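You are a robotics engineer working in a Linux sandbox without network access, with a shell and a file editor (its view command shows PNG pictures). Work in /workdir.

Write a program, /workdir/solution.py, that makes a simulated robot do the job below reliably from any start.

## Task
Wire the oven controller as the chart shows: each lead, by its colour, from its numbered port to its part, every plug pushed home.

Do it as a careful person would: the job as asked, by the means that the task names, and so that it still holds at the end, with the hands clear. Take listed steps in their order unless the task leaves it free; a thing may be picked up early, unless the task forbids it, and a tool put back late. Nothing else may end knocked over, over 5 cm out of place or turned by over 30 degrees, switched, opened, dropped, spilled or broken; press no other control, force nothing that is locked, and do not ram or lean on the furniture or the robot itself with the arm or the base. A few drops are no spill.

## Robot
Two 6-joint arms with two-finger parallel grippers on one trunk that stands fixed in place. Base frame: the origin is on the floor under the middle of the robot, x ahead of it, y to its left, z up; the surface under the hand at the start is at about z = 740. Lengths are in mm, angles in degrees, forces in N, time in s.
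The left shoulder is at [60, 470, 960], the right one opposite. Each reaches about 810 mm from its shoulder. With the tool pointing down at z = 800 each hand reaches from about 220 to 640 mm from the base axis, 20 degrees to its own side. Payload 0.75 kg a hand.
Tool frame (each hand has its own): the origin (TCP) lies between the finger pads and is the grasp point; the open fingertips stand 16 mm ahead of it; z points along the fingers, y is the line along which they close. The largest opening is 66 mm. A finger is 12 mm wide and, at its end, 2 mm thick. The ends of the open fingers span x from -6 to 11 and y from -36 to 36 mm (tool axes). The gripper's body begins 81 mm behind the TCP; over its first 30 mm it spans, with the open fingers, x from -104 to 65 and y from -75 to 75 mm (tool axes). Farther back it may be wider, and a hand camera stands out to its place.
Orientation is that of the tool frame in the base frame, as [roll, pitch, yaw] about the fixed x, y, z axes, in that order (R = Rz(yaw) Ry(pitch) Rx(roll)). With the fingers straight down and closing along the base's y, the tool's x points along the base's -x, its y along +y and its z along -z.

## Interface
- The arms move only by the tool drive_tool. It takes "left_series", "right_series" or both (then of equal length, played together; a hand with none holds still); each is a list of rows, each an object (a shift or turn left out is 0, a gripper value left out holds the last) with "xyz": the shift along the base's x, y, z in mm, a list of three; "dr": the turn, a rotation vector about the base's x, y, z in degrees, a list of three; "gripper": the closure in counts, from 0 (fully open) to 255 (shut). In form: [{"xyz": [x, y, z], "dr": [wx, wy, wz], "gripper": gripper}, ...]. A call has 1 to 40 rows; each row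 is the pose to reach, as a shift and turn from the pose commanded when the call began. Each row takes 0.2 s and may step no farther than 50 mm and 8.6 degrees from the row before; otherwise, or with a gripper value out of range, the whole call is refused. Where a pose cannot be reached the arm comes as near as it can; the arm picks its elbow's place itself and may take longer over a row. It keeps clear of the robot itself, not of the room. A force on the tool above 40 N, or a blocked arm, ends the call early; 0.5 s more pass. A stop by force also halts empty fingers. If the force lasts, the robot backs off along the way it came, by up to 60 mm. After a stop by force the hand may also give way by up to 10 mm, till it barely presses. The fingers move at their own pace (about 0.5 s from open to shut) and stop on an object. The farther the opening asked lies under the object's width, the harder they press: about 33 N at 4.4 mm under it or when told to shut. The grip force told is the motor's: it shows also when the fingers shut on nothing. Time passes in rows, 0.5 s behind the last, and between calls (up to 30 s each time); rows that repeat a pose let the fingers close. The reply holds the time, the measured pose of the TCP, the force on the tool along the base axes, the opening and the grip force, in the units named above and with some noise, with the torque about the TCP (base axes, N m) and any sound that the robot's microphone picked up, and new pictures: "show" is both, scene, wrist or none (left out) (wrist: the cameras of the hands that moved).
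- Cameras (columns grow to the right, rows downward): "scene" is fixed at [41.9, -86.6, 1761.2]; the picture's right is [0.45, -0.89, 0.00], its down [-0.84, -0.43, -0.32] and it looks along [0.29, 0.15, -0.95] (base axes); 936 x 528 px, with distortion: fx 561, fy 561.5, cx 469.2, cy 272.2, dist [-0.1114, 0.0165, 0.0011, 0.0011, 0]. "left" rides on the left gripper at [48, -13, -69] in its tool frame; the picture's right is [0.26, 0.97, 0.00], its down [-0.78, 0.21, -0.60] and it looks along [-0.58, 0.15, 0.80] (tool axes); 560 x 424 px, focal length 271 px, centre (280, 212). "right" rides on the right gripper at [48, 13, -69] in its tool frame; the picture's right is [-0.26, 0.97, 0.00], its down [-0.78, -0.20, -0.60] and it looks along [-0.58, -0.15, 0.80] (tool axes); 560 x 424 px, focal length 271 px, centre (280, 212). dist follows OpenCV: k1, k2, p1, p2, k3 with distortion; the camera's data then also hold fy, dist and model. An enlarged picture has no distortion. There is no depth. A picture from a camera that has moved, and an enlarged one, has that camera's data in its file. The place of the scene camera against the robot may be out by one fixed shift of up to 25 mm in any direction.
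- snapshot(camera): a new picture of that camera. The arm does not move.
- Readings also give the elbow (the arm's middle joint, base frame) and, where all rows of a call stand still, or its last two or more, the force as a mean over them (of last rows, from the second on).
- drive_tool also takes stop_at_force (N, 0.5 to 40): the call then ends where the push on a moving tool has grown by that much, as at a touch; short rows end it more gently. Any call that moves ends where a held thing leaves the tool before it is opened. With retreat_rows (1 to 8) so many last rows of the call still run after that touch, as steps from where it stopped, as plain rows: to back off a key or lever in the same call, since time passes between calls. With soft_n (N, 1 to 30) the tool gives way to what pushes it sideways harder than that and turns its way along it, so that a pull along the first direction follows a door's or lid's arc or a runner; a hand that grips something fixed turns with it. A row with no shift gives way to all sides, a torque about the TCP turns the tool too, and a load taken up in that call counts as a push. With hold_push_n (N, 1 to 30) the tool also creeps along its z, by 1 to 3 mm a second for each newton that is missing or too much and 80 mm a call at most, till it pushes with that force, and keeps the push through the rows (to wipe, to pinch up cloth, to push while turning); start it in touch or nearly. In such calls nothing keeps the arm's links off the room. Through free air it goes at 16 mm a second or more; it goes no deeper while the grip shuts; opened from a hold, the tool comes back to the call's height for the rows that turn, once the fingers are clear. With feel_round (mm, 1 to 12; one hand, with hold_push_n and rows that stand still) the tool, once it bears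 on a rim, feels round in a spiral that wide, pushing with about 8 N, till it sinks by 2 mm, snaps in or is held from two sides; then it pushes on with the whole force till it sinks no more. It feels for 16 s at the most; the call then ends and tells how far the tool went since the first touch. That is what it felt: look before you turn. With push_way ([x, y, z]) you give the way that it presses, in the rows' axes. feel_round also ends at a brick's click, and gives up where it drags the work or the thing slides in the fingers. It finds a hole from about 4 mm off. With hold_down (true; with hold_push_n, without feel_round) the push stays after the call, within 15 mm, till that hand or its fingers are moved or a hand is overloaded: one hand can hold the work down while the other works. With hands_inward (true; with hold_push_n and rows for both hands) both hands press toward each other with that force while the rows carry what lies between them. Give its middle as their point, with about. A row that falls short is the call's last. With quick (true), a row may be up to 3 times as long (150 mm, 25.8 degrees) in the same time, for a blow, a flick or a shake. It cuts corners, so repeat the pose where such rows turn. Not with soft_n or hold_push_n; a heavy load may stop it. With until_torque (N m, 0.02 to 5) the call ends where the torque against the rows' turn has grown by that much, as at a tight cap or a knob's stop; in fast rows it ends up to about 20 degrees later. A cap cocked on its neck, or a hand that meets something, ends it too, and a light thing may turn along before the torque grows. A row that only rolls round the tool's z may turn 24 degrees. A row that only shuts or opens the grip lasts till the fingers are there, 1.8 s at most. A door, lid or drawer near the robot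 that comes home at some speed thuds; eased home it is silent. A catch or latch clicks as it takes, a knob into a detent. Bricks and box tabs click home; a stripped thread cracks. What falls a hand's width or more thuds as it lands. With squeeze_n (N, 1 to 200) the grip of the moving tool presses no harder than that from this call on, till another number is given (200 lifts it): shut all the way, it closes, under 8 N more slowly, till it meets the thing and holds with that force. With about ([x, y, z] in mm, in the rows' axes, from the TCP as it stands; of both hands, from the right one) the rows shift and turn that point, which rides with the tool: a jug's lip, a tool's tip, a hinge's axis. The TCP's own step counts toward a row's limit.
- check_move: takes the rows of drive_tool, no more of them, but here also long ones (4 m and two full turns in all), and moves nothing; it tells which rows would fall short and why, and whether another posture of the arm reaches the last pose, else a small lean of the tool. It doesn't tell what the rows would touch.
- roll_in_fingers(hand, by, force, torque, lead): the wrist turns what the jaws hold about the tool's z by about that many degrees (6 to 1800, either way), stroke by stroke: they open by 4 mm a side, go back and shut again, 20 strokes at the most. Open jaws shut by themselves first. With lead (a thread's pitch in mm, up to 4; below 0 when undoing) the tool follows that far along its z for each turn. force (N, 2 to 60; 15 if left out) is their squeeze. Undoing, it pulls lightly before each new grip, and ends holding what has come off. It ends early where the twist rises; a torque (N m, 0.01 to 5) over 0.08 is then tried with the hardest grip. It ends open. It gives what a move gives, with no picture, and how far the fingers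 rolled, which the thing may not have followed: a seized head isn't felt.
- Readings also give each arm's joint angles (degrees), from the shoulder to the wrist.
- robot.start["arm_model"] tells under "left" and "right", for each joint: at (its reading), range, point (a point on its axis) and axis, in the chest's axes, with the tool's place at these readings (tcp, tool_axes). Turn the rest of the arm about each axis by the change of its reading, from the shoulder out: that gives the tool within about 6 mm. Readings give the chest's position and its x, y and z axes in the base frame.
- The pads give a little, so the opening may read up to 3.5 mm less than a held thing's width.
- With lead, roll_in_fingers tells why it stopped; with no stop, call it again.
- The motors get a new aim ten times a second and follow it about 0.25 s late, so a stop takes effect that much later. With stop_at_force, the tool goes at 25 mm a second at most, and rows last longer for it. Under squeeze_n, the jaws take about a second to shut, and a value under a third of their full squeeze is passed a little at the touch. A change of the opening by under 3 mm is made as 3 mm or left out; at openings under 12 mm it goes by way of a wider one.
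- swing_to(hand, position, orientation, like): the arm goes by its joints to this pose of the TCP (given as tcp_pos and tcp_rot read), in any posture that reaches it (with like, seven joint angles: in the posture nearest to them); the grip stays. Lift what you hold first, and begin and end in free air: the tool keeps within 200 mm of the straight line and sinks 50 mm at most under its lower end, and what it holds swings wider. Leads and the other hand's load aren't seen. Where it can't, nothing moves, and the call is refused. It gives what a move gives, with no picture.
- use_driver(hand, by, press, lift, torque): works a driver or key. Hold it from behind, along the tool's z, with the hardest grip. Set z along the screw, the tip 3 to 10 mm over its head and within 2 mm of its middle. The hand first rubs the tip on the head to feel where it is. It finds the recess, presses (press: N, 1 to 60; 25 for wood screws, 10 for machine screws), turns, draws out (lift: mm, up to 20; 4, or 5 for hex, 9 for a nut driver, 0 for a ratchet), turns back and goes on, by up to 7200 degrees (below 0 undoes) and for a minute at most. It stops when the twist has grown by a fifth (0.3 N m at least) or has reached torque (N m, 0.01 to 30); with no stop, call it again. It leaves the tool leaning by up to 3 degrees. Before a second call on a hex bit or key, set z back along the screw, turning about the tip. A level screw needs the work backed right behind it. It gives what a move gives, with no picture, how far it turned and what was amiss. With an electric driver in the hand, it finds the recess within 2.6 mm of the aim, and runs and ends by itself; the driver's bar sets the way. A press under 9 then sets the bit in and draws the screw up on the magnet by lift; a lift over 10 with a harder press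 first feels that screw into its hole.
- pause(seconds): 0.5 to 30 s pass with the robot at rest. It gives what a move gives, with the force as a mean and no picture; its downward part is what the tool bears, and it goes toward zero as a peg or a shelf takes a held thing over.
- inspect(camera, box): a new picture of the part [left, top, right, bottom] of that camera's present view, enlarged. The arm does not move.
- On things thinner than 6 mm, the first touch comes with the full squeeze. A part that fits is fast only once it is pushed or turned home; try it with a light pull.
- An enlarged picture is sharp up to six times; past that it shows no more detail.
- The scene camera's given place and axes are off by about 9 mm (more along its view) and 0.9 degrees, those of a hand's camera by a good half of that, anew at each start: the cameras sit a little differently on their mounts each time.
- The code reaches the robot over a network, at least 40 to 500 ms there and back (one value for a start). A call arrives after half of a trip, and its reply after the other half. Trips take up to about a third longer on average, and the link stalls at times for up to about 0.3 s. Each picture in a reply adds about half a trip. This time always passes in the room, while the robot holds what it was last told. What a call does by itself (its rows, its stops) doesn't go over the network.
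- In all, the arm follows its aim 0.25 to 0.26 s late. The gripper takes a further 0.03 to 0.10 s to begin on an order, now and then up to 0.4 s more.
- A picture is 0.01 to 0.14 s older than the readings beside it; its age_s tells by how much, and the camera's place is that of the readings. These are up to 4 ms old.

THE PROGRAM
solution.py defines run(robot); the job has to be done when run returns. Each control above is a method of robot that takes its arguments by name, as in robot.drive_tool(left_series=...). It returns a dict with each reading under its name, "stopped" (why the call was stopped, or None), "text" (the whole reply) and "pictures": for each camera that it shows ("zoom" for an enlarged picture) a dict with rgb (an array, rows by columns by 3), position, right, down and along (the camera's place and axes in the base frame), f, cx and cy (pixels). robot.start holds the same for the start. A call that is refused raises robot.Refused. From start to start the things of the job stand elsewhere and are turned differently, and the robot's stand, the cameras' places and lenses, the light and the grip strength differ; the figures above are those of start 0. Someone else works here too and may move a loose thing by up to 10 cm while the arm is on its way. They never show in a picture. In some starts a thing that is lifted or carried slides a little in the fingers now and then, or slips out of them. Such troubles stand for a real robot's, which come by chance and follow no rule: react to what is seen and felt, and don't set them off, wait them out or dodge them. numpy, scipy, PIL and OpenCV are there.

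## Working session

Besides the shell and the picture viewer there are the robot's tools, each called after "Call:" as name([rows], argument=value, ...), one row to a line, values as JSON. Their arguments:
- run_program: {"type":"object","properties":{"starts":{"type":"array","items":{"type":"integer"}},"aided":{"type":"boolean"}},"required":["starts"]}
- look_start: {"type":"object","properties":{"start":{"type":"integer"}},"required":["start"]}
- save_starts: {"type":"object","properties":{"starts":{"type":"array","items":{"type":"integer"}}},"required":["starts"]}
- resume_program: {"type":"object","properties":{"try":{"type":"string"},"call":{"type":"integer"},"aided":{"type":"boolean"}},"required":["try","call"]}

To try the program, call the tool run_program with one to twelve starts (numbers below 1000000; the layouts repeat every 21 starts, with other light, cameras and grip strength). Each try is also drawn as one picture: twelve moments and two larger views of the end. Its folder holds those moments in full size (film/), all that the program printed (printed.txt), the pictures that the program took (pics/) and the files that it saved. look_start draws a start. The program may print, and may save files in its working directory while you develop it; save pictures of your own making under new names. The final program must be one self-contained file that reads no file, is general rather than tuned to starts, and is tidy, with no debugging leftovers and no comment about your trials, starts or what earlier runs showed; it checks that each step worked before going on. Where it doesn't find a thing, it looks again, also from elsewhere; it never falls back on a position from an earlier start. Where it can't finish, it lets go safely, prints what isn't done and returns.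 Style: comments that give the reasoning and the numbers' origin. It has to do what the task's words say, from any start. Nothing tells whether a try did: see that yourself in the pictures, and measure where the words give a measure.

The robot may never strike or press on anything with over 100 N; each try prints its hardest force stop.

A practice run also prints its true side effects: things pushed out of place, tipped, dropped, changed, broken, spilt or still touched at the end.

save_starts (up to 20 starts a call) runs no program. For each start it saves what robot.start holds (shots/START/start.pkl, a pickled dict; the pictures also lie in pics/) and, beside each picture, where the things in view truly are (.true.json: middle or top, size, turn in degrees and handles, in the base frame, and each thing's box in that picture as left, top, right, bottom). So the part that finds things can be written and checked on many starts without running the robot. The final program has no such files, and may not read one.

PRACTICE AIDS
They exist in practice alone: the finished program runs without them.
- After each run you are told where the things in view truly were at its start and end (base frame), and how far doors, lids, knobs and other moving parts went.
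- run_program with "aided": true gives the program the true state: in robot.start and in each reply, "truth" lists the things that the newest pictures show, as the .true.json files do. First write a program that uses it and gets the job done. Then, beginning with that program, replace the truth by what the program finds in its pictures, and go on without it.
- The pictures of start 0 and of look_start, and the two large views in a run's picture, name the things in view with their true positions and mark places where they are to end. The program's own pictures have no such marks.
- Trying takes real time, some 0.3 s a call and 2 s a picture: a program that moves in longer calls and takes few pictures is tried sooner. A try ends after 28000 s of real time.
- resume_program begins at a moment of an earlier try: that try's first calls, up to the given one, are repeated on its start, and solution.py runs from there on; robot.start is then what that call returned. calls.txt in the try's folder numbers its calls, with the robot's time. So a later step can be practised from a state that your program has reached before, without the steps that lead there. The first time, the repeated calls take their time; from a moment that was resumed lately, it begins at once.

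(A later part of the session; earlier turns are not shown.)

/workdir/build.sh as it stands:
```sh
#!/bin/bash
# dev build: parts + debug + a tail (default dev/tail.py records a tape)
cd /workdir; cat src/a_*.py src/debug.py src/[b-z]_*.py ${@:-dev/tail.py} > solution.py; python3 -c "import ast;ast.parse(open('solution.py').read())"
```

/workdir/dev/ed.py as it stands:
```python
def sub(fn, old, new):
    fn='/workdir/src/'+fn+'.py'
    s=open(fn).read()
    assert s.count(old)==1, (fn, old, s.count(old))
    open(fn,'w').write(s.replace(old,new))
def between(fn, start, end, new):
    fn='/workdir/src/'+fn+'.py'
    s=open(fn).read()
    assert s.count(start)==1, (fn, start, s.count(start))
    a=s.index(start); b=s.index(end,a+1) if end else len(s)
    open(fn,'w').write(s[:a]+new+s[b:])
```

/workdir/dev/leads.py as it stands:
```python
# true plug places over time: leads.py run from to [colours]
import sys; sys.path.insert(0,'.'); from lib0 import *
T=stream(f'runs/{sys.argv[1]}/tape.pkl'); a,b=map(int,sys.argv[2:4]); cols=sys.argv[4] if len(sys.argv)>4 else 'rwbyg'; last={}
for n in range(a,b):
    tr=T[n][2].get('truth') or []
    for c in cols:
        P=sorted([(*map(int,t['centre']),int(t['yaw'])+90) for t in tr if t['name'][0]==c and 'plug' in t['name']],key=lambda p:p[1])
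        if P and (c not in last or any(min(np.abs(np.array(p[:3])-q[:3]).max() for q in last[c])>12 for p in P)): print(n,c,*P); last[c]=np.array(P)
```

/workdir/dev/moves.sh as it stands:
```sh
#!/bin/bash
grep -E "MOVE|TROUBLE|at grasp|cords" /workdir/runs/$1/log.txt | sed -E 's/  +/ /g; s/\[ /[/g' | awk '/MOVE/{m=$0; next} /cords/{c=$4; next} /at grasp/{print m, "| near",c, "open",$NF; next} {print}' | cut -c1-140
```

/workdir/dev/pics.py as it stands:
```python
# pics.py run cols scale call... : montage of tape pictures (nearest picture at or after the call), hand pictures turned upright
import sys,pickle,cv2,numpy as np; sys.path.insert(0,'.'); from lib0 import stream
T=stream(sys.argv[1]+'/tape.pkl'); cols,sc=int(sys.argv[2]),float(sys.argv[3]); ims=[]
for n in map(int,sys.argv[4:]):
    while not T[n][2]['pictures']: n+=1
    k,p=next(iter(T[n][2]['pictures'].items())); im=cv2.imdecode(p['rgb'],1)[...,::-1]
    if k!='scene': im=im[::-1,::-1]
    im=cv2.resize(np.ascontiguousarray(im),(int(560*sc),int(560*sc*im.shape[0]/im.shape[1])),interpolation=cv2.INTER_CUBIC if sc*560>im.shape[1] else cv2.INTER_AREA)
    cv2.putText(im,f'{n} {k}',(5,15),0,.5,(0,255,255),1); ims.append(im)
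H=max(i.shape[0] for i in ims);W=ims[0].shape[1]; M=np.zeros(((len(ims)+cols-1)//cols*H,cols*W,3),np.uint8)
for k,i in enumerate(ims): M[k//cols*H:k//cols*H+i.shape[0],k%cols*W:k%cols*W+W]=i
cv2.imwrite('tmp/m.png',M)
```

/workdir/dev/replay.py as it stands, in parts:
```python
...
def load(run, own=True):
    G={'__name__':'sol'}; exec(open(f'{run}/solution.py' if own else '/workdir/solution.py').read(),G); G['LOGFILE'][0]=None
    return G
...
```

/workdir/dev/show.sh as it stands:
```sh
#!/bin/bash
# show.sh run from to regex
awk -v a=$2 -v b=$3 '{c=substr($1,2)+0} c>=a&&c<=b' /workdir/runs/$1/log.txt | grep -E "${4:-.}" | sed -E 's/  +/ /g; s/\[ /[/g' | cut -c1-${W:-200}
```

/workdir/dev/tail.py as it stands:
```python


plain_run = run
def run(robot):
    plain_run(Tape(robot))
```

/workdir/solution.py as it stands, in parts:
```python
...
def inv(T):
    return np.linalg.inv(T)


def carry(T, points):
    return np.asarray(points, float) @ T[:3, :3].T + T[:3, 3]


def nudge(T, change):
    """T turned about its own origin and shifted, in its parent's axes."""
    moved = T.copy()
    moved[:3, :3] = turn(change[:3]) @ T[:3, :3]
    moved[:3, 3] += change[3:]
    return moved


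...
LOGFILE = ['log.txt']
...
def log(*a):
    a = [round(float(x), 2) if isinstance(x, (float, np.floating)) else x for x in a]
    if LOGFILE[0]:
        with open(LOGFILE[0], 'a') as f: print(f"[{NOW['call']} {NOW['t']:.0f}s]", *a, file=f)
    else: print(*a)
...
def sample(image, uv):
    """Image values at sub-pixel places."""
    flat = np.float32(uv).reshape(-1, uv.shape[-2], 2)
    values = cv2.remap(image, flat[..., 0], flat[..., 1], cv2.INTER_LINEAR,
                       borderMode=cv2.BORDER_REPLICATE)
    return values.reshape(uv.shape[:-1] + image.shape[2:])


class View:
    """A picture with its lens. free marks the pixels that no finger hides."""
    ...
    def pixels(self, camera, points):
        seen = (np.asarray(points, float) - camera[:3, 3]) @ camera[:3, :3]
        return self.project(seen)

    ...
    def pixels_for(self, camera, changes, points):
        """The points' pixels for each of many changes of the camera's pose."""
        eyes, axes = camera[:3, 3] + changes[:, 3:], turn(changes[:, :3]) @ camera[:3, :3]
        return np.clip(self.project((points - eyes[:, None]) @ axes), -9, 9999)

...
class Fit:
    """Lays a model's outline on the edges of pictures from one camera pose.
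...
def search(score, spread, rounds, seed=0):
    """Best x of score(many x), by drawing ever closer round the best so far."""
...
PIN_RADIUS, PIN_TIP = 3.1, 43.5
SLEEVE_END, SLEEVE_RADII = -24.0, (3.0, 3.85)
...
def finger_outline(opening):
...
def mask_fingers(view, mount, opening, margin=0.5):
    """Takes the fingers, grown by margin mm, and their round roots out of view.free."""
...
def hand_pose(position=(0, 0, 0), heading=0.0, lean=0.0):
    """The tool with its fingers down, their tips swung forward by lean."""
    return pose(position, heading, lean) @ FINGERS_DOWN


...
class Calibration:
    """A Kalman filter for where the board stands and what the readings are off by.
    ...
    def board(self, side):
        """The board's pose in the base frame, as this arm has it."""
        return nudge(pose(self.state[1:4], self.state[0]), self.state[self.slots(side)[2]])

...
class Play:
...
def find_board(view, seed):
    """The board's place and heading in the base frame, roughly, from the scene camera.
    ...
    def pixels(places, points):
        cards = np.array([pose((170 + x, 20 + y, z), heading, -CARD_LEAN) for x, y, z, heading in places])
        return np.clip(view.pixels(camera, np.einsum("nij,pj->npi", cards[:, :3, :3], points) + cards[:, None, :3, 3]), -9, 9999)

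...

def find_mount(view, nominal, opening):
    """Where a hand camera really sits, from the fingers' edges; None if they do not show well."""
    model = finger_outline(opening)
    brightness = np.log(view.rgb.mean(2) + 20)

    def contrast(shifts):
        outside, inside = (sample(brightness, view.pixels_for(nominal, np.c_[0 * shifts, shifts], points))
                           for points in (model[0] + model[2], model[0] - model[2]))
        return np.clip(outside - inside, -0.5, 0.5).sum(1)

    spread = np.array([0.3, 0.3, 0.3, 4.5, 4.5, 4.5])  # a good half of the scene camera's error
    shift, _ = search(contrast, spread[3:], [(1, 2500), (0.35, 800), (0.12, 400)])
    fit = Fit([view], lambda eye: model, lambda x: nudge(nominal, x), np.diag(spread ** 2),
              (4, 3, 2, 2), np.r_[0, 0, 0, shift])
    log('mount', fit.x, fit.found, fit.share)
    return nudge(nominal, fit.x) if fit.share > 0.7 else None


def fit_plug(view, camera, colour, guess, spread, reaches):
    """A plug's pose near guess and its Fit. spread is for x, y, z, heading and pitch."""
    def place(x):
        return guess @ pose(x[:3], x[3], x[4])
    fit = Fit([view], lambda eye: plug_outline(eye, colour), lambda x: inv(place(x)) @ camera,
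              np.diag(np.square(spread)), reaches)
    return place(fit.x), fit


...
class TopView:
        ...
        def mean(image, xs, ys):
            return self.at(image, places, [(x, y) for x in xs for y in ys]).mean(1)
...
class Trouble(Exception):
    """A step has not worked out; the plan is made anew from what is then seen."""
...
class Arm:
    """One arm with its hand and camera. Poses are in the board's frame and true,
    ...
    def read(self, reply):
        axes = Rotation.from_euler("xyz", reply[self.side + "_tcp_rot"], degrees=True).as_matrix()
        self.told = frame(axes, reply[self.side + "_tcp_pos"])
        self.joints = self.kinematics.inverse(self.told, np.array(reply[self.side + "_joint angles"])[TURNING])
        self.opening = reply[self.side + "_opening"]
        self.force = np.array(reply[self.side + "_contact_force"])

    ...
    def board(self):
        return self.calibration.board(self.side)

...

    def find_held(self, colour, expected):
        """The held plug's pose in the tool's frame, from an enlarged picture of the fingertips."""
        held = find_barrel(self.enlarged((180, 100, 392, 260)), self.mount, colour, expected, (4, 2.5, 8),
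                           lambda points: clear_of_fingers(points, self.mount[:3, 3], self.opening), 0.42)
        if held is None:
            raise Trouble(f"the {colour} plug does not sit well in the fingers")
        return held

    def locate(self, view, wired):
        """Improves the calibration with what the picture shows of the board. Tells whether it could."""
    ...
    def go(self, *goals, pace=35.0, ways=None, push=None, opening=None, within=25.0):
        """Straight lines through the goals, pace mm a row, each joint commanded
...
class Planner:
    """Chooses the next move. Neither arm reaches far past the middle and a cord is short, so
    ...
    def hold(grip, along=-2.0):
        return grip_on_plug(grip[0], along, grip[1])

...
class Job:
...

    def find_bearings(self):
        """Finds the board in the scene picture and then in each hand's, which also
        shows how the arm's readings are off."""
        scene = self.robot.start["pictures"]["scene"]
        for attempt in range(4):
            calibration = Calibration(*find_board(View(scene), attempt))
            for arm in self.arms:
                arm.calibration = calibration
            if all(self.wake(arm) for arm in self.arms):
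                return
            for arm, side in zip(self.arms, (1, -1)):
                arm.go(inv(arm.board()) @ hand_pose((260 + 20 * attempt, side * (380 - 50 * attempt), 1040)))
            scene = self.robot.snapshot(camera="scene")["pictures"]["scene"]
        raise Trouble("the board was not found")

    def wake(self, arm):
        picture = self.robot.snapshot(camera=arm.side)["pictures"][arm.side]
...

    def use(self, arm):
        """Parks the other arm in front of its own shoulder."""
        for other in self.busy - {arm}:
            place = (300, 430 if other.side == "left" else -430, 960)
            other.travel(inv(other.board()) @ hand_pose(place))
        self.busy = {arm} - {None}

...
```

```bash
cd /workdir && python - <<'EOF'
exec(open('dev/ed.py').read())
between('e_seeing','def find_mount(','def fit_plug(','''def find_mount(view, nominal, opening, seed):
    """Where a hand camera really sits, from the fingers' edges, and the part of them that was found."""
    model = finger_outline(opening)
    brightness = np.log(view.rgb.mean(2) + 20)

    def contrast(changes):
        outside, inside = (sample(brightness, view.pixels_for(nominal, changes, points))
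                           for points in (model[0] + model[2], model[0] - model[2]))
        return np.clip(outside - inside, -0.5, 0.5).sum(1)

    spread = np.repeat([0.4, 5.0], 3)  # a good half of the scene camera's error
    rough, _ = search(contrast, spread * [1, 1, 1, 1.6, 1.6, 1.6], [(1, 15000), (0.4, 3000), (0.15, 1000)], seed)
    fit = Fit([view], lambda eye: model, lambda x: nudge(nominal, x), np.diag(spread ** 2), (5, 4, 3, 2, 2), rough)
    log('mount', fit.x, fit.found, fit.share)
    return nudge(nominal, fit.x), fit.share


''')
between('h_job','    def find_bearings(self):','    def use(self, arm):','''    def find_bearings(self):
        """Finds the board in the scene picture and then in each hand's, which also
        shows how the arm's readings are off."""
        scene = self.robot.start["pictures"]["scene"]
        for attempt in range(6):
            calibration = Calibration(*find_board(View(scene), attempt))
            for arm in self.arms:
                arm.calibration = calibration
            if all(arm.wake(attempt) for arm in self.arms):
                return
            for arm, side in zip(self.arms, (1, -1)):
                arm.go(inv(arm.board()) @ hand_pose((280 + 40 * (attempt % 2), side * (300 - 30 * attempt), 1000)))
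            scene = self.robot.snapshot(camera="scene")["pictures"]["scene"]
        raise Trouble("the hand cameras do not find their fingers and the board")

''')
sub('f_hand','''    def find_held(self''','''    def wake(self, attempt):
        """Finds the fingers and the board in a first picture; tells whether it could.
        Against a dark background the fingers show only in part, so a better view is tried first."""
        view = View(self.robot.snapshot(camera=self.side)["pictures"][self.side])
        mount, share = find_mount(view, self.nominal, self.opening, attempt)
        if share < 0.88 - 0.05 * attempt:
            return False
        self.mount = mount
        mask_fingers(view, mount, self.opening)
        return self.locate(view, ())

    def find_held(self''')
EOF
./build.sh; cat > dev/t56.py <<'EOF'
# start-up test on saved starts
import sys,pickle,time
exec(open('solution.py').read()); LOGFILE[0]=None; L=[]; log=lambda *a:L.append(a)
class R:
    Refused=RuntimeError
    def __init__(s,n): s.start=pickle.load(open(f'shots/{n}/start.pkl','rb'))
    def snapshot(s,camera): return s.start
for n in map(int,sys.argv[1:]):
    job=Job(R(n)); L.clear(); t=time.time(); c=Calibration(*find_board(View(job.robot.start['pictures']['scene']),0)); s0=c.state[:4].copy()
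    for a in job.arms: a.calibration=c
    ok=[a.wake(0) for a in job.arms]
    print(n,*[int(o) for o in ok],s0.round(),c.state[:4].round(),*[f"m{np.abs(l[1][:3]).max():.1f}/{np.abs(l[1][3:]).max():.0f}/{l[3]:.2f}" if l[0]=='mount' else f"l{l[3]}/{l[4]:.2f}/{l[6]}" for l in L],round(time.time()-t,1))
EOF
(python dev/t56.py $(seq 0 19) > tmp/a.txt & python dev/t56.py $(seq 105 124) > tmp/b.txt; wait); cat tmp/a.txt tmp/b.txt | sed 's/  */ /g'
```

```text
0 1 1 [ 1. 497. 20. 740.] [ 0. 493. 15. 740.] m0.1/6/0.96 l278/0.98/1 m0.4/6/0.97 l353/0.95/1 1.7
1 1 1 [ -1. 530. 110. 740.] [ -1. 541. 121. 740.] m0.4/9/0.98 l251/0.99/1 m0.7/8/0.94 l266/0.96/1 1.6
2 1 1 [ 0. 544. 70. 740.] [ -0. 544. 22. 739.] m0.3/5/0.98 l302/0.96/1 m0.2/9/1.00 l316/0.96/1 1.7
3 1 1 [ 1. 477. 24. 740.] [ 0. 495. 21. 740.] m0.1/7/0.93 l239/0.97/1 m0.3/9/0.94 l303/0.95/1 1.5
4 1 1 [ -0. 483. 10. 740.] [ -2. 497. 14. 740.] m0.1/5/0.95 l317/0.96/1 m0.3/2/0.96 l240/0.98/1 1.7
5 1 1 [ 1. 503. 41. 740.] [ 1. 495. 24. 740.] m0.3/7/0.98 l271/0.98/1 m0.7/6/0.93 l295/0.95/1 1.6
6 1 1 [ 0. 482. 30. 740.] [ 0. 494. 19. 740.] m0.3/12/0.96 l257/0.98/1 m0.2/7/0.94 l280/0.94/1 1.7
7 1 1 [ 1. 484. 11. 740.] [ -1. 486. 18. 740.] m0.4/3/1.00 l333/0.96/1 m0.2/4/1.00 l273/0.97/1 1.6
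8 1 1 [ 1. 508. 39. 740.] [ 1. 538. 22. 740.] m0.7/2/1.00 l329/0.98/1 m0.8/3/1.00 l259/0.98/1 1.7
9 1 1 [ -0. 542. 161. 740.] [ 1. 543. 127. 740.] m0.3/5/0.97 l343/0.98/1 m0.2/7/1.00 l288/0.97/1 1.6
10 1 1 [ -0. 532. 51. 740.] [ 0. 538. 75. 740.] m0.1/4/0.97 l248/0.94/1 m0.2/5/1.00 l329/0.97/1 1.8
11 1 1 [ 1. 496. 17. 740.] [ 1. 495. 22. 740.] m0.3/7/0.98 l335/0.99/1 m0.5/4/0.97 l324/0.98/1 1.6
12 1 1 [ -0. 505. 19. 740.] [ -1. 499. 15. 739.] m0.4/5/0.98 l400/0.98/1 m0.4/2/1.00 l295/0.95/1 1.8
13 1 1 [ -0. 531. 118. 740.] [ -1. 546. 118. 740.] m0.3/5/1.00 l342/0.97/1 m0.5/8/0.99 l296/0.95/1 1.5
14 1 1 [ -0. 541. 26. 740.] [ 1. 544. 21. 740.] m0.3/9/1.00 l383/0.96/1 m0.6/3/0.95 l272/0.97/1 1.8
15 1 1 [ -0. 547. 68. 740.] [ -0. 545. 73. 740.] m0.4/7/0.99 l287/0.96/1 m0.3/5/1.00 l380/0.96/1 1.6
16 1 1 [ 0. 549. 91. 740.] [ -0. 545. 118. 740.] m0.5/1/1.00 l288/0.97/1 m0.7/9/0.99 l352/0.95/1 1.6
17 1 1 [ 0. 470. 46. 740.] [ 0. 497. 21. 741.] m0.3/5/1.00 l330/0.98/1 m0.1/5/0.95 l341/0.97/1 1.6
18 1 1 [ -0. 536. 76. 740.] [ 1. 544. 77. 740.] m0.4/2/0.99 l310/0.95/1 m0.4/4/1.00 l324/0.96/1 1.7
19 1 1 [ 0. 536. 156. 740.] [ -0. 549. 119. 740.] m0.3/3/0.98 l352/0.98/1 m0.3/3/1.00 l305/0.95/1 1.6
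105 1 1 [ 0. 498. 20. 740.] [ 0. 494. 15. 740.] m0.2/5/0.94 l272/0.98/1 m0.4/3/0.96 l297/0.96/1 1.7
106 1 1 [ 1. 527. 94. 740.] [ -0. 541. 121. 740.] m0.4/3/0.99 l289/0.98/1 m0.5/8/0.92 l274/0.97/1 1.7
107 1 1 [ -1. 528. 41. 740.] [ -1. 543. 19. 740.] m0.3/8/1.00 l326/0.98/1 m0.3/6/1.00 l250/0.94/1 1.7
108 1 1 [ 0. 474. 21. 740.] [ 0. 495. 20. 740.] m0.4/10/0.95 l289/0.87/1 m0.3/6/0.98 l261/0.96/1 1.5
109 1 1 [ 0. 456. -26. 740.] [ -1. 494. 15. 740.] m0.3/2/0.99 l321/0.99/1 m0.3/11/0.93 l236/0.97/1 1.6
110 1 1 [ 1. 491. -17. 740.] [ 1. 495. 21. 740.] m0.1/6/0.98 l289/0.98/1 m0.2/4/0.97 l269/0.95/1 1.6
111 1 1 [ 1. 504. 5. 740.] [ 0. 496. 20. 741.] m0.5/6/0.93 l278/0.98/1 m0.3/2/0.99 l304/0.92/1 1.7
112 1 1 [ -0. 471. 55. 740.] [ -1. 486. 19. 740.] m0.5/1/0.99 l285/0.95/1 m0.2/7/1.00 l227/0.95/1 1.5
113 1 1 [ -1. 524. 12. 740.] [ 0. 540. 19. 740.] m0.3/4/1.00 l366/0.98/1 m0.5/9/1.00 l262/0.84/8 2.1
114 1 1 [ 1. 542. 133. 740.] [ 1. 542. 128. 740.] m0.4/8/0.99 l328/0.99/1 m0.5/5/0.99 l287/0.97/1 1.6
115 1 1 [ -1. 509. 81. 740.] [ 0. 536. 79. 740.] m0.6/4/1.00 l329/0.95/1 m0.1/8/0.95 l294/0.96/1 1.8
116 1 1 [ 1. 510. 7. 740.] [ 0. 496. 21. 741.] m0.5/4/0.97 l322/0.99/1 m0.5/5/0.95 l332/0.95/1 1.6
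117 1 1 [ 1. 481. 8. 740.] [ -0. 495. 19. 739.] m0.2/7/0.97 l251/0.90/1 m0.1/7/0.95 l326/0.94/1 1.8
118 1 1 [ 0. 547. 130. 740.] [ -1. 549. 116. 740.] m0.7/5/0.98 l284/0.87/1 m0.8/11/1.00 l304/0.96/1 1.6
119 1 1 [ -1. 558. -10. 740.] [ 0. 545. 19. 740.] m0.1/9/0.96 l354/0.87/1 m0.2/6/0.96 l256/0.95/1 1.9
120 1 1 [ 1. 517. 103. 740.] [ 0. 544. 77. 740.] m0.3/4/0.97 l308/0.98/1 m0.1/16/0.99 l341/0.96/1 1.6
121 1 1 [ 1. 536. 126. 740.] [ -0. 547. 119. 740.] m0.6/6/0.99 l318/0.91/1 m0.3/6/1.00 l332/0.97/1 1.7
122 1 1 [ 1. 469. 28. 740.] [ 0. 498. 20. 741.] m0.3/2/0.94 l271/0.96/1 m0.5/4/0.95 l293/0.98/1 1.5
123 1 1 [ -0. 534. 64. 740.] [ 1. 544. 75. 740.] m0.3/11/0.94 l251/0.97/1 m0.4/6/1.00 l284/0.96/1 1.8
124 1 1 [ -0. 554. 149. 740.] [ -1. 550. 116. 740.] m0.1/8/1.00 l385/0.96/1 m0.3/6/0.97 l299/0.96/1 1.5
```

```bash
cd /workdir && python - <<'EOF'
exec(open('solution.py').read()); LOGFILE[0]=None
import pickle
for n in (0,5,120):
  class R: start=pickle.load(open(f'shots/{n}/start.pkl','rb'))
  for s in('left','right'):
    a=Arm(R(),s); v=View(R.start['pictures'][s]); m,_=find_mount(v,a.nominal,66,0); P=inv(Planner.hold((25,0)))
    print(n,s,round(v.f),a.nominal[:3,3],*[v.pixels(M,carry(P,[SLEEVE_END*X,0*X,PIN_TIP*X])).round().tolist() for M in (a.nominal,m)])
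EOF
dev/moves.sh 016_start25 | cut -c1-130 | head -40; python dev/leads.py 016_start25 0 640 y | awk 'NR%3==1' | cut -c1-80 | head -50
```

```text
mount [-0.04 -0.12 -0.06  1.31  6.21 -3.08] 96 0.96
0 left 271 [ 46.8  -12.46 -68.75] [[302.0, 132.0], [281.0, 181.0], [260.0, 231.0]] [[279.0, 126.0], [263.0, 175.0], [247.0, 225.0]]
mount [ 0.27 -0.4  -0.12  2.08 -5.88 -2.46] 97 0.97
0 right 271 [ 49.18  13.33 -68.74] [[257.0, 141.0], [278.0, 187.0], [299.0, 235.0]] [[280.0, 137.0], [296.0, 183.0], [311.0, 230.0]]
mount [-0.28 -0.06  0.29 -1.43 -7.38 -0.32] 98 0.98
5 left 271 [ 47.26 -13.16 -68.61] [[304.0, 134.0], [283.0, 183.0], [261.0, 232.0]] [[331.0, 135.0], [304.0, 183.0], [276.0, 231.0]]
mount [-0.73 -0.19  0.25  5.92  2.98 -5.15] 93 0.93
5 right 271 [ 48.06  13.68 -69.19] [[255.0, 137.0], [276.0, 184.0], [298.0, 232.0]] [[250.0, 151.0], [270.0, 192.0], [292.0, 235.0]]
mount [-0.    0.08  0.28 -3.57 -0.36  3.94] 97 0.97
120 left 271 [ 48.68 -11.92 -68.85] [[298.0, 138.0], [278.0, 185.0], [258.0, 233.0]] [[305.0, 131.0], [283.0, 183.0], [261.0, 234.0]]
mount [ -0.02  -0.04   0.13   6.72   7.06 -16.04] 99 0.99
120 right 271 [ 45.12  10.29 -64.9 ] [[263.0, 129.0], [284.0, 181.0], [304.0, 232.0]] [[250.0, 137.0], [270.0, 179.0], [292.0, 224.0]]
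[20 32s] MOVE green [-49.35 -392.02 1.67] right (15, 0) [-112. -612. 0.] 7.13 (-1, 549) | near False open 12.5
[36 59s] MOVE green [-55.81 -346.5 46.67] right (15, 0) [-112. -564. -25.] 5.9 (-1, 549) | near True open 12.5
[70 110s] MOVE yellow [-83.65 -264.9 8.33] right (0, 180) [-112. -468. 25.] 6.08 (-1, 445) | near False open 12.5
[86 155s] MOVE yellow [-143.22 -469.29 -153.31] right (0, 0) [-112. -492. 25.] 11.1 (-1, 445) | near True open 12.5
[120 214s] MOVE yellow [-90.75 -241.28 63.26] right (0, 0) [-212. -444. -25.] 6.32 (-1, 445) | near True open 12.5
[158 271s] MOVE white [-79.79 91.02 -18.78] left (8, 0) [-112. 180. -25.] 6.11 (1, 130) | near False open 12.5
[173 296s] MOVE white [-95.37 44.42 -32.83] left (15, 0) [-112. 132. -25.] 3.31 (1, 130) | near False open 12.5
[188 321s] MOVE blue [-104.36 -69.82 27.26] left (25, 0) port 1 7.23 None | near False open 12.5
[226 382s] MOVE blue [-75.38 -104.06 -37.55] right (25, 0) GAS 2.65 None | near False open 12.3
[267 448s] MOVE white [-111.56 132.04 -10.23] left (25, 0) [-212. -132. -25.] 12.09 None | near False open 12.3
[285 479s] MOVE white [-110.95 167.78 44.46] left (30, 0) [-112. -84. -25.] 8.7 None | near False open 12.3
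[301 513s] MOVE white [-209.78 -131.88 -60.57] right (20, 0) ALARME 5.57 None | near False open 12.5
[338 572s] MOVE white [-111.38 -100.82 60.22] right (20, 0) port 5 2.94 None | near False open 12.8
[378 635s] MOVE red [-69.53 229. -33.59] left (15, 0) [-212. -36. 0.] 12.19 None | near False open 12.5
[397 672s] MOVE red [-217.06 -28.33 -63.98] right (15, 180) [-212. -108. -25.] 10.05 None | near False open 12.5
[413 703s] MOVE red [-85.72 212.15 51.83] left (30, 0) port 3 6.5 None | near True open 12.5
[470 790s] MOVE red [-210.12 -114.8 -60.2 ] right (20, 0) FAISCA 2.58 None | near False open 12.5
[510 854s] MOVE yellow [-195.44 -438.86 -12.65] right (0, 0) [-212. -12. -25.] 15.49 None | near False open 12.5
[570 957s] TROUBLE neither hand can get at the yellow plugs
[570 957s] TROUBLE neither hand can get at the yellow plugs
[570 957s] TROUBLE neither hand can get at the yellow plugs
[570 957s] TROUBLE neither hand can get at the yellow plugs
[572 962s] MOVE green [-114.15 -564.94 -24.98] right (0, 0) [-212. -276. 0.] 21.24 None | near False open 12.5
[590 994s] MOVE green [-132.63 -579.51 -49.55] right (0, 0) [-192. -348. 25.] 19.66 None | near False open 12.5
[605 1019s] MOVE green [-207.81 -290.59 39.45] right (0, 0) [-192. 84. 0.] 16.73 None | near True open 12.5
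[652 1088s] MOVE green [-215.88 -272.19 -77.22] right (15, 0) [-112. 12. -25.] 10.41 None | near False open 12.5
[668 1122s] MOVE green [-196.42 85.53 15.62] left (25, 0) FONTE 5.57 None | near False open 12.5
[706 1179s] MOVE green [-112.1 16.97 -55.65] left (25, 0) port 2 2.95 None | near True open 12.3
[797 1325s] TROUBLE neither hand can get at the yellow plugs
[797 1325s] TROUBLE neither hand can get at the yellow plugs
[797 1325s] TROUBLE neither hand can get at the yellow plugs
[797 1325s] TROUBLE neither hand can get at the yellow plugs
[797 1325s] TROUBLE neither hand can get at the yellow plugs
[797 1325s] TROUBLE neither hand can get at the yellow plugs
[797 1325s] TROUBLE neither hand can get at the yellow plugs
[797 1325s] TROUBLE neither hand can get at the yellow plugs
[797 1325s] TROUBLE neither hand can get at the yellow plugs
0 y (421, -243, 747, 8) (419, -186, 747, 6)
80 y (396, -444, 749, 25) (433, -167, 747, 49)
95 y (391, -428, 759, 206) (432, -166, 747, 49)
98 y (391, -428, 810, 206) (432, -166, 747, 49)
101 y (394, -444, 850, 251) (431, -165, 747, 51)
105 y (391, -468, 834, 24) (406, -207, 747, 68)
108 y (390, -467, 786, 24) (406, -207, 747, 68)
129 y (400, -475, 747, 130) (386, -262, 761, 63)
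132 y (400, -475, 747, 130) (385, -261, 813, 63)
135 y (400, -475, 747, 130) (378, -279, 851, 54)
138 y (400, -475, 747, 130) (350, -328, 850, 28)
141 y (400, -475, 747, 130) (322, -380, 850, 1)
144 y (399, -476, 747, 130) (292, -429, 850, -25)
147 y (380, -471, 747, 145) (292, -430, 793, -25)
151 y (379, -471, 747, 145) (309, -421, 747, -13)
```

```bash
cd /workdir && python dev/leads.py 016_start25 505 575 y | awk 'NR%2==1' | cut -c1-80; W=170 dev/show.sh 016_start25 505 572 'plugs|MOVE'; python dev/pics.py runs/016_start25 3 0.8 84 118 155 508 565 569
```

```text
505 y (379, -471, 747, 145) (309, -421, 747, -13)
520 y (209, -163, 747, -80) (288, 5, 747, -26)
[506 846s] plugs y[-122. -485. -35.] y[-195. -439. -13.] g[-109. -618. -36.] g[-110. -565. -32.]
[506 846s] MOVE yellow [-195.24 -439.07 -12.5 ] right (0, 0) [-212. -12. -25.] 15.54 None
[508 850s] plugs y[-122. -485. -35.] y[-195. -439. -13.] g[-109. -618. -36.] g[-110. -565. -32.]
[508 850s] MOVE yellow [-195.24 -439.07 -12.5 ] right (0, 0) [-212. -12. -25.] 15.51 None
[510 854s] plugs y[-195. -439. -13.] y[-123. -485. -36.] g[-109. -618. -36.] g[-110. -565. -32.]
[510 854s] MOVE yellow [-195.44 -438.86 -12.65] right (0, 0) [-212. -12. -25.] 15.49 None
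[524 880s] plugs y[-216. -13. -4.] y[-123. -485. -36.] g[-109. -618. -36.] g[-110. -565. -32.]
[524 880s] MOVE yellow [-122.91 -485.28 -35.68] right (25, 0) port 4 8.67 None
[526 884s] plugs g[-110. -617. -32.] y[-216. -13. -4.] g[-110. -565. -32.]
[528 887s] plugs g[-115. -565. -25.] g[-110. -617. -32.] y[-216. -13. -4.]
[530 890s] plugs g[-115. -565. -25.] g[-110. -617. -32.] y[-216. -13. -4.]
[532 893s] plugs y[-217. -13. -5.] g[-115. -565. -25.] g[-110. -617. -32.]
[535 899s] plugs y[-217. -13. -5.] g[-115. -565. -25.] g[-110. -617. -32.]
[537 902s] plugs y[-217. -13. -5.] g[-115. -565. -25.] g[-110. -617. -32.]
[539 906s] plugs y[-217. -13. -5.] g[-115. -565. -25.] g[-110. -617. -32.]
[542 910s] plugs g[-115. -565. -26.] g[-110. -617. -33.] y[-217. -13. -5.]
[544 913s] plugs g[-115. -565. -26.] g[-110. -617. -33.] y[-217. -13. -5.]
[546 916s] plugs g[-110. -617. -33.] g[-115. -565. -26.] y[-217. -13. -5.]
[548 920s] plugs g[-110. -617. -33.] g[-115. -565. -26.] y[-217. -13. -5.]
[550 923s] plugs g[-110. -617. -33.] g[-115. -565. -26.] y[-217. -13. -5.]
[553 929s] plugs g[-110. -617. -33.] g[-115. -565. -26.] y[-217. -13. -5.]
[555 932s] plugs g[-110. -617. -33.] g[-115. -565. -26.] y[-217. -13. -5.]
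[557 934s] plugs g[-110. -617. -33.] g[-115. -565. -26.] y[-217. -13. -5.]
[559 937s] plugs g[-110. -617. -33.] g[-115. -565. -26.] y[-217. -13. -5.]
[561 940s] plugs g[-110. -617. -33.] g[-115. -565. -26.] y[-217. -13. -5.]
[564 945s] plugs g[-113. -566. -25.] g[-110. -617. -33.] y[-217. -13. -5.]
[566 948s] plugs g[-113. -566. -25.] g[-110. -617. -33.] y[-217. -13. -5.]
[568 952s] plugs g[-111. -615. -31.] g[-113. -566. -25.] y[-217. -13. -5.]
[570 957s] plugs y[-289. -173. -84.] g[-111. -615. -31.] g[-113. -566. -25.] y[-217. -13. -5.]
[570 957s] TROUBLE neither hand can get at the yellow plugs
[570 957s] TROUBLE neither hand can get at the yellow plugs
[570 957s] TROUBLE neither hand can get at the yellow plugs
[570 957s] TROUBLE neither hand can get at the yellow plugs
[570 957s] MOVE green [-113.48 -566.01 -25.03] right (0, 0) [-212. -276. 0.] 21.19 None
[572 962s] plugs g[-114. -565. -25.] g[-109. -617. -33.] y[-289. -173. -84.] y[-217. -13. -5.]
[572 962s] MOVE green [-114.15 -564.94 -24.98] right (0, 0) [-212. -276. 0.] 21.24 None
```

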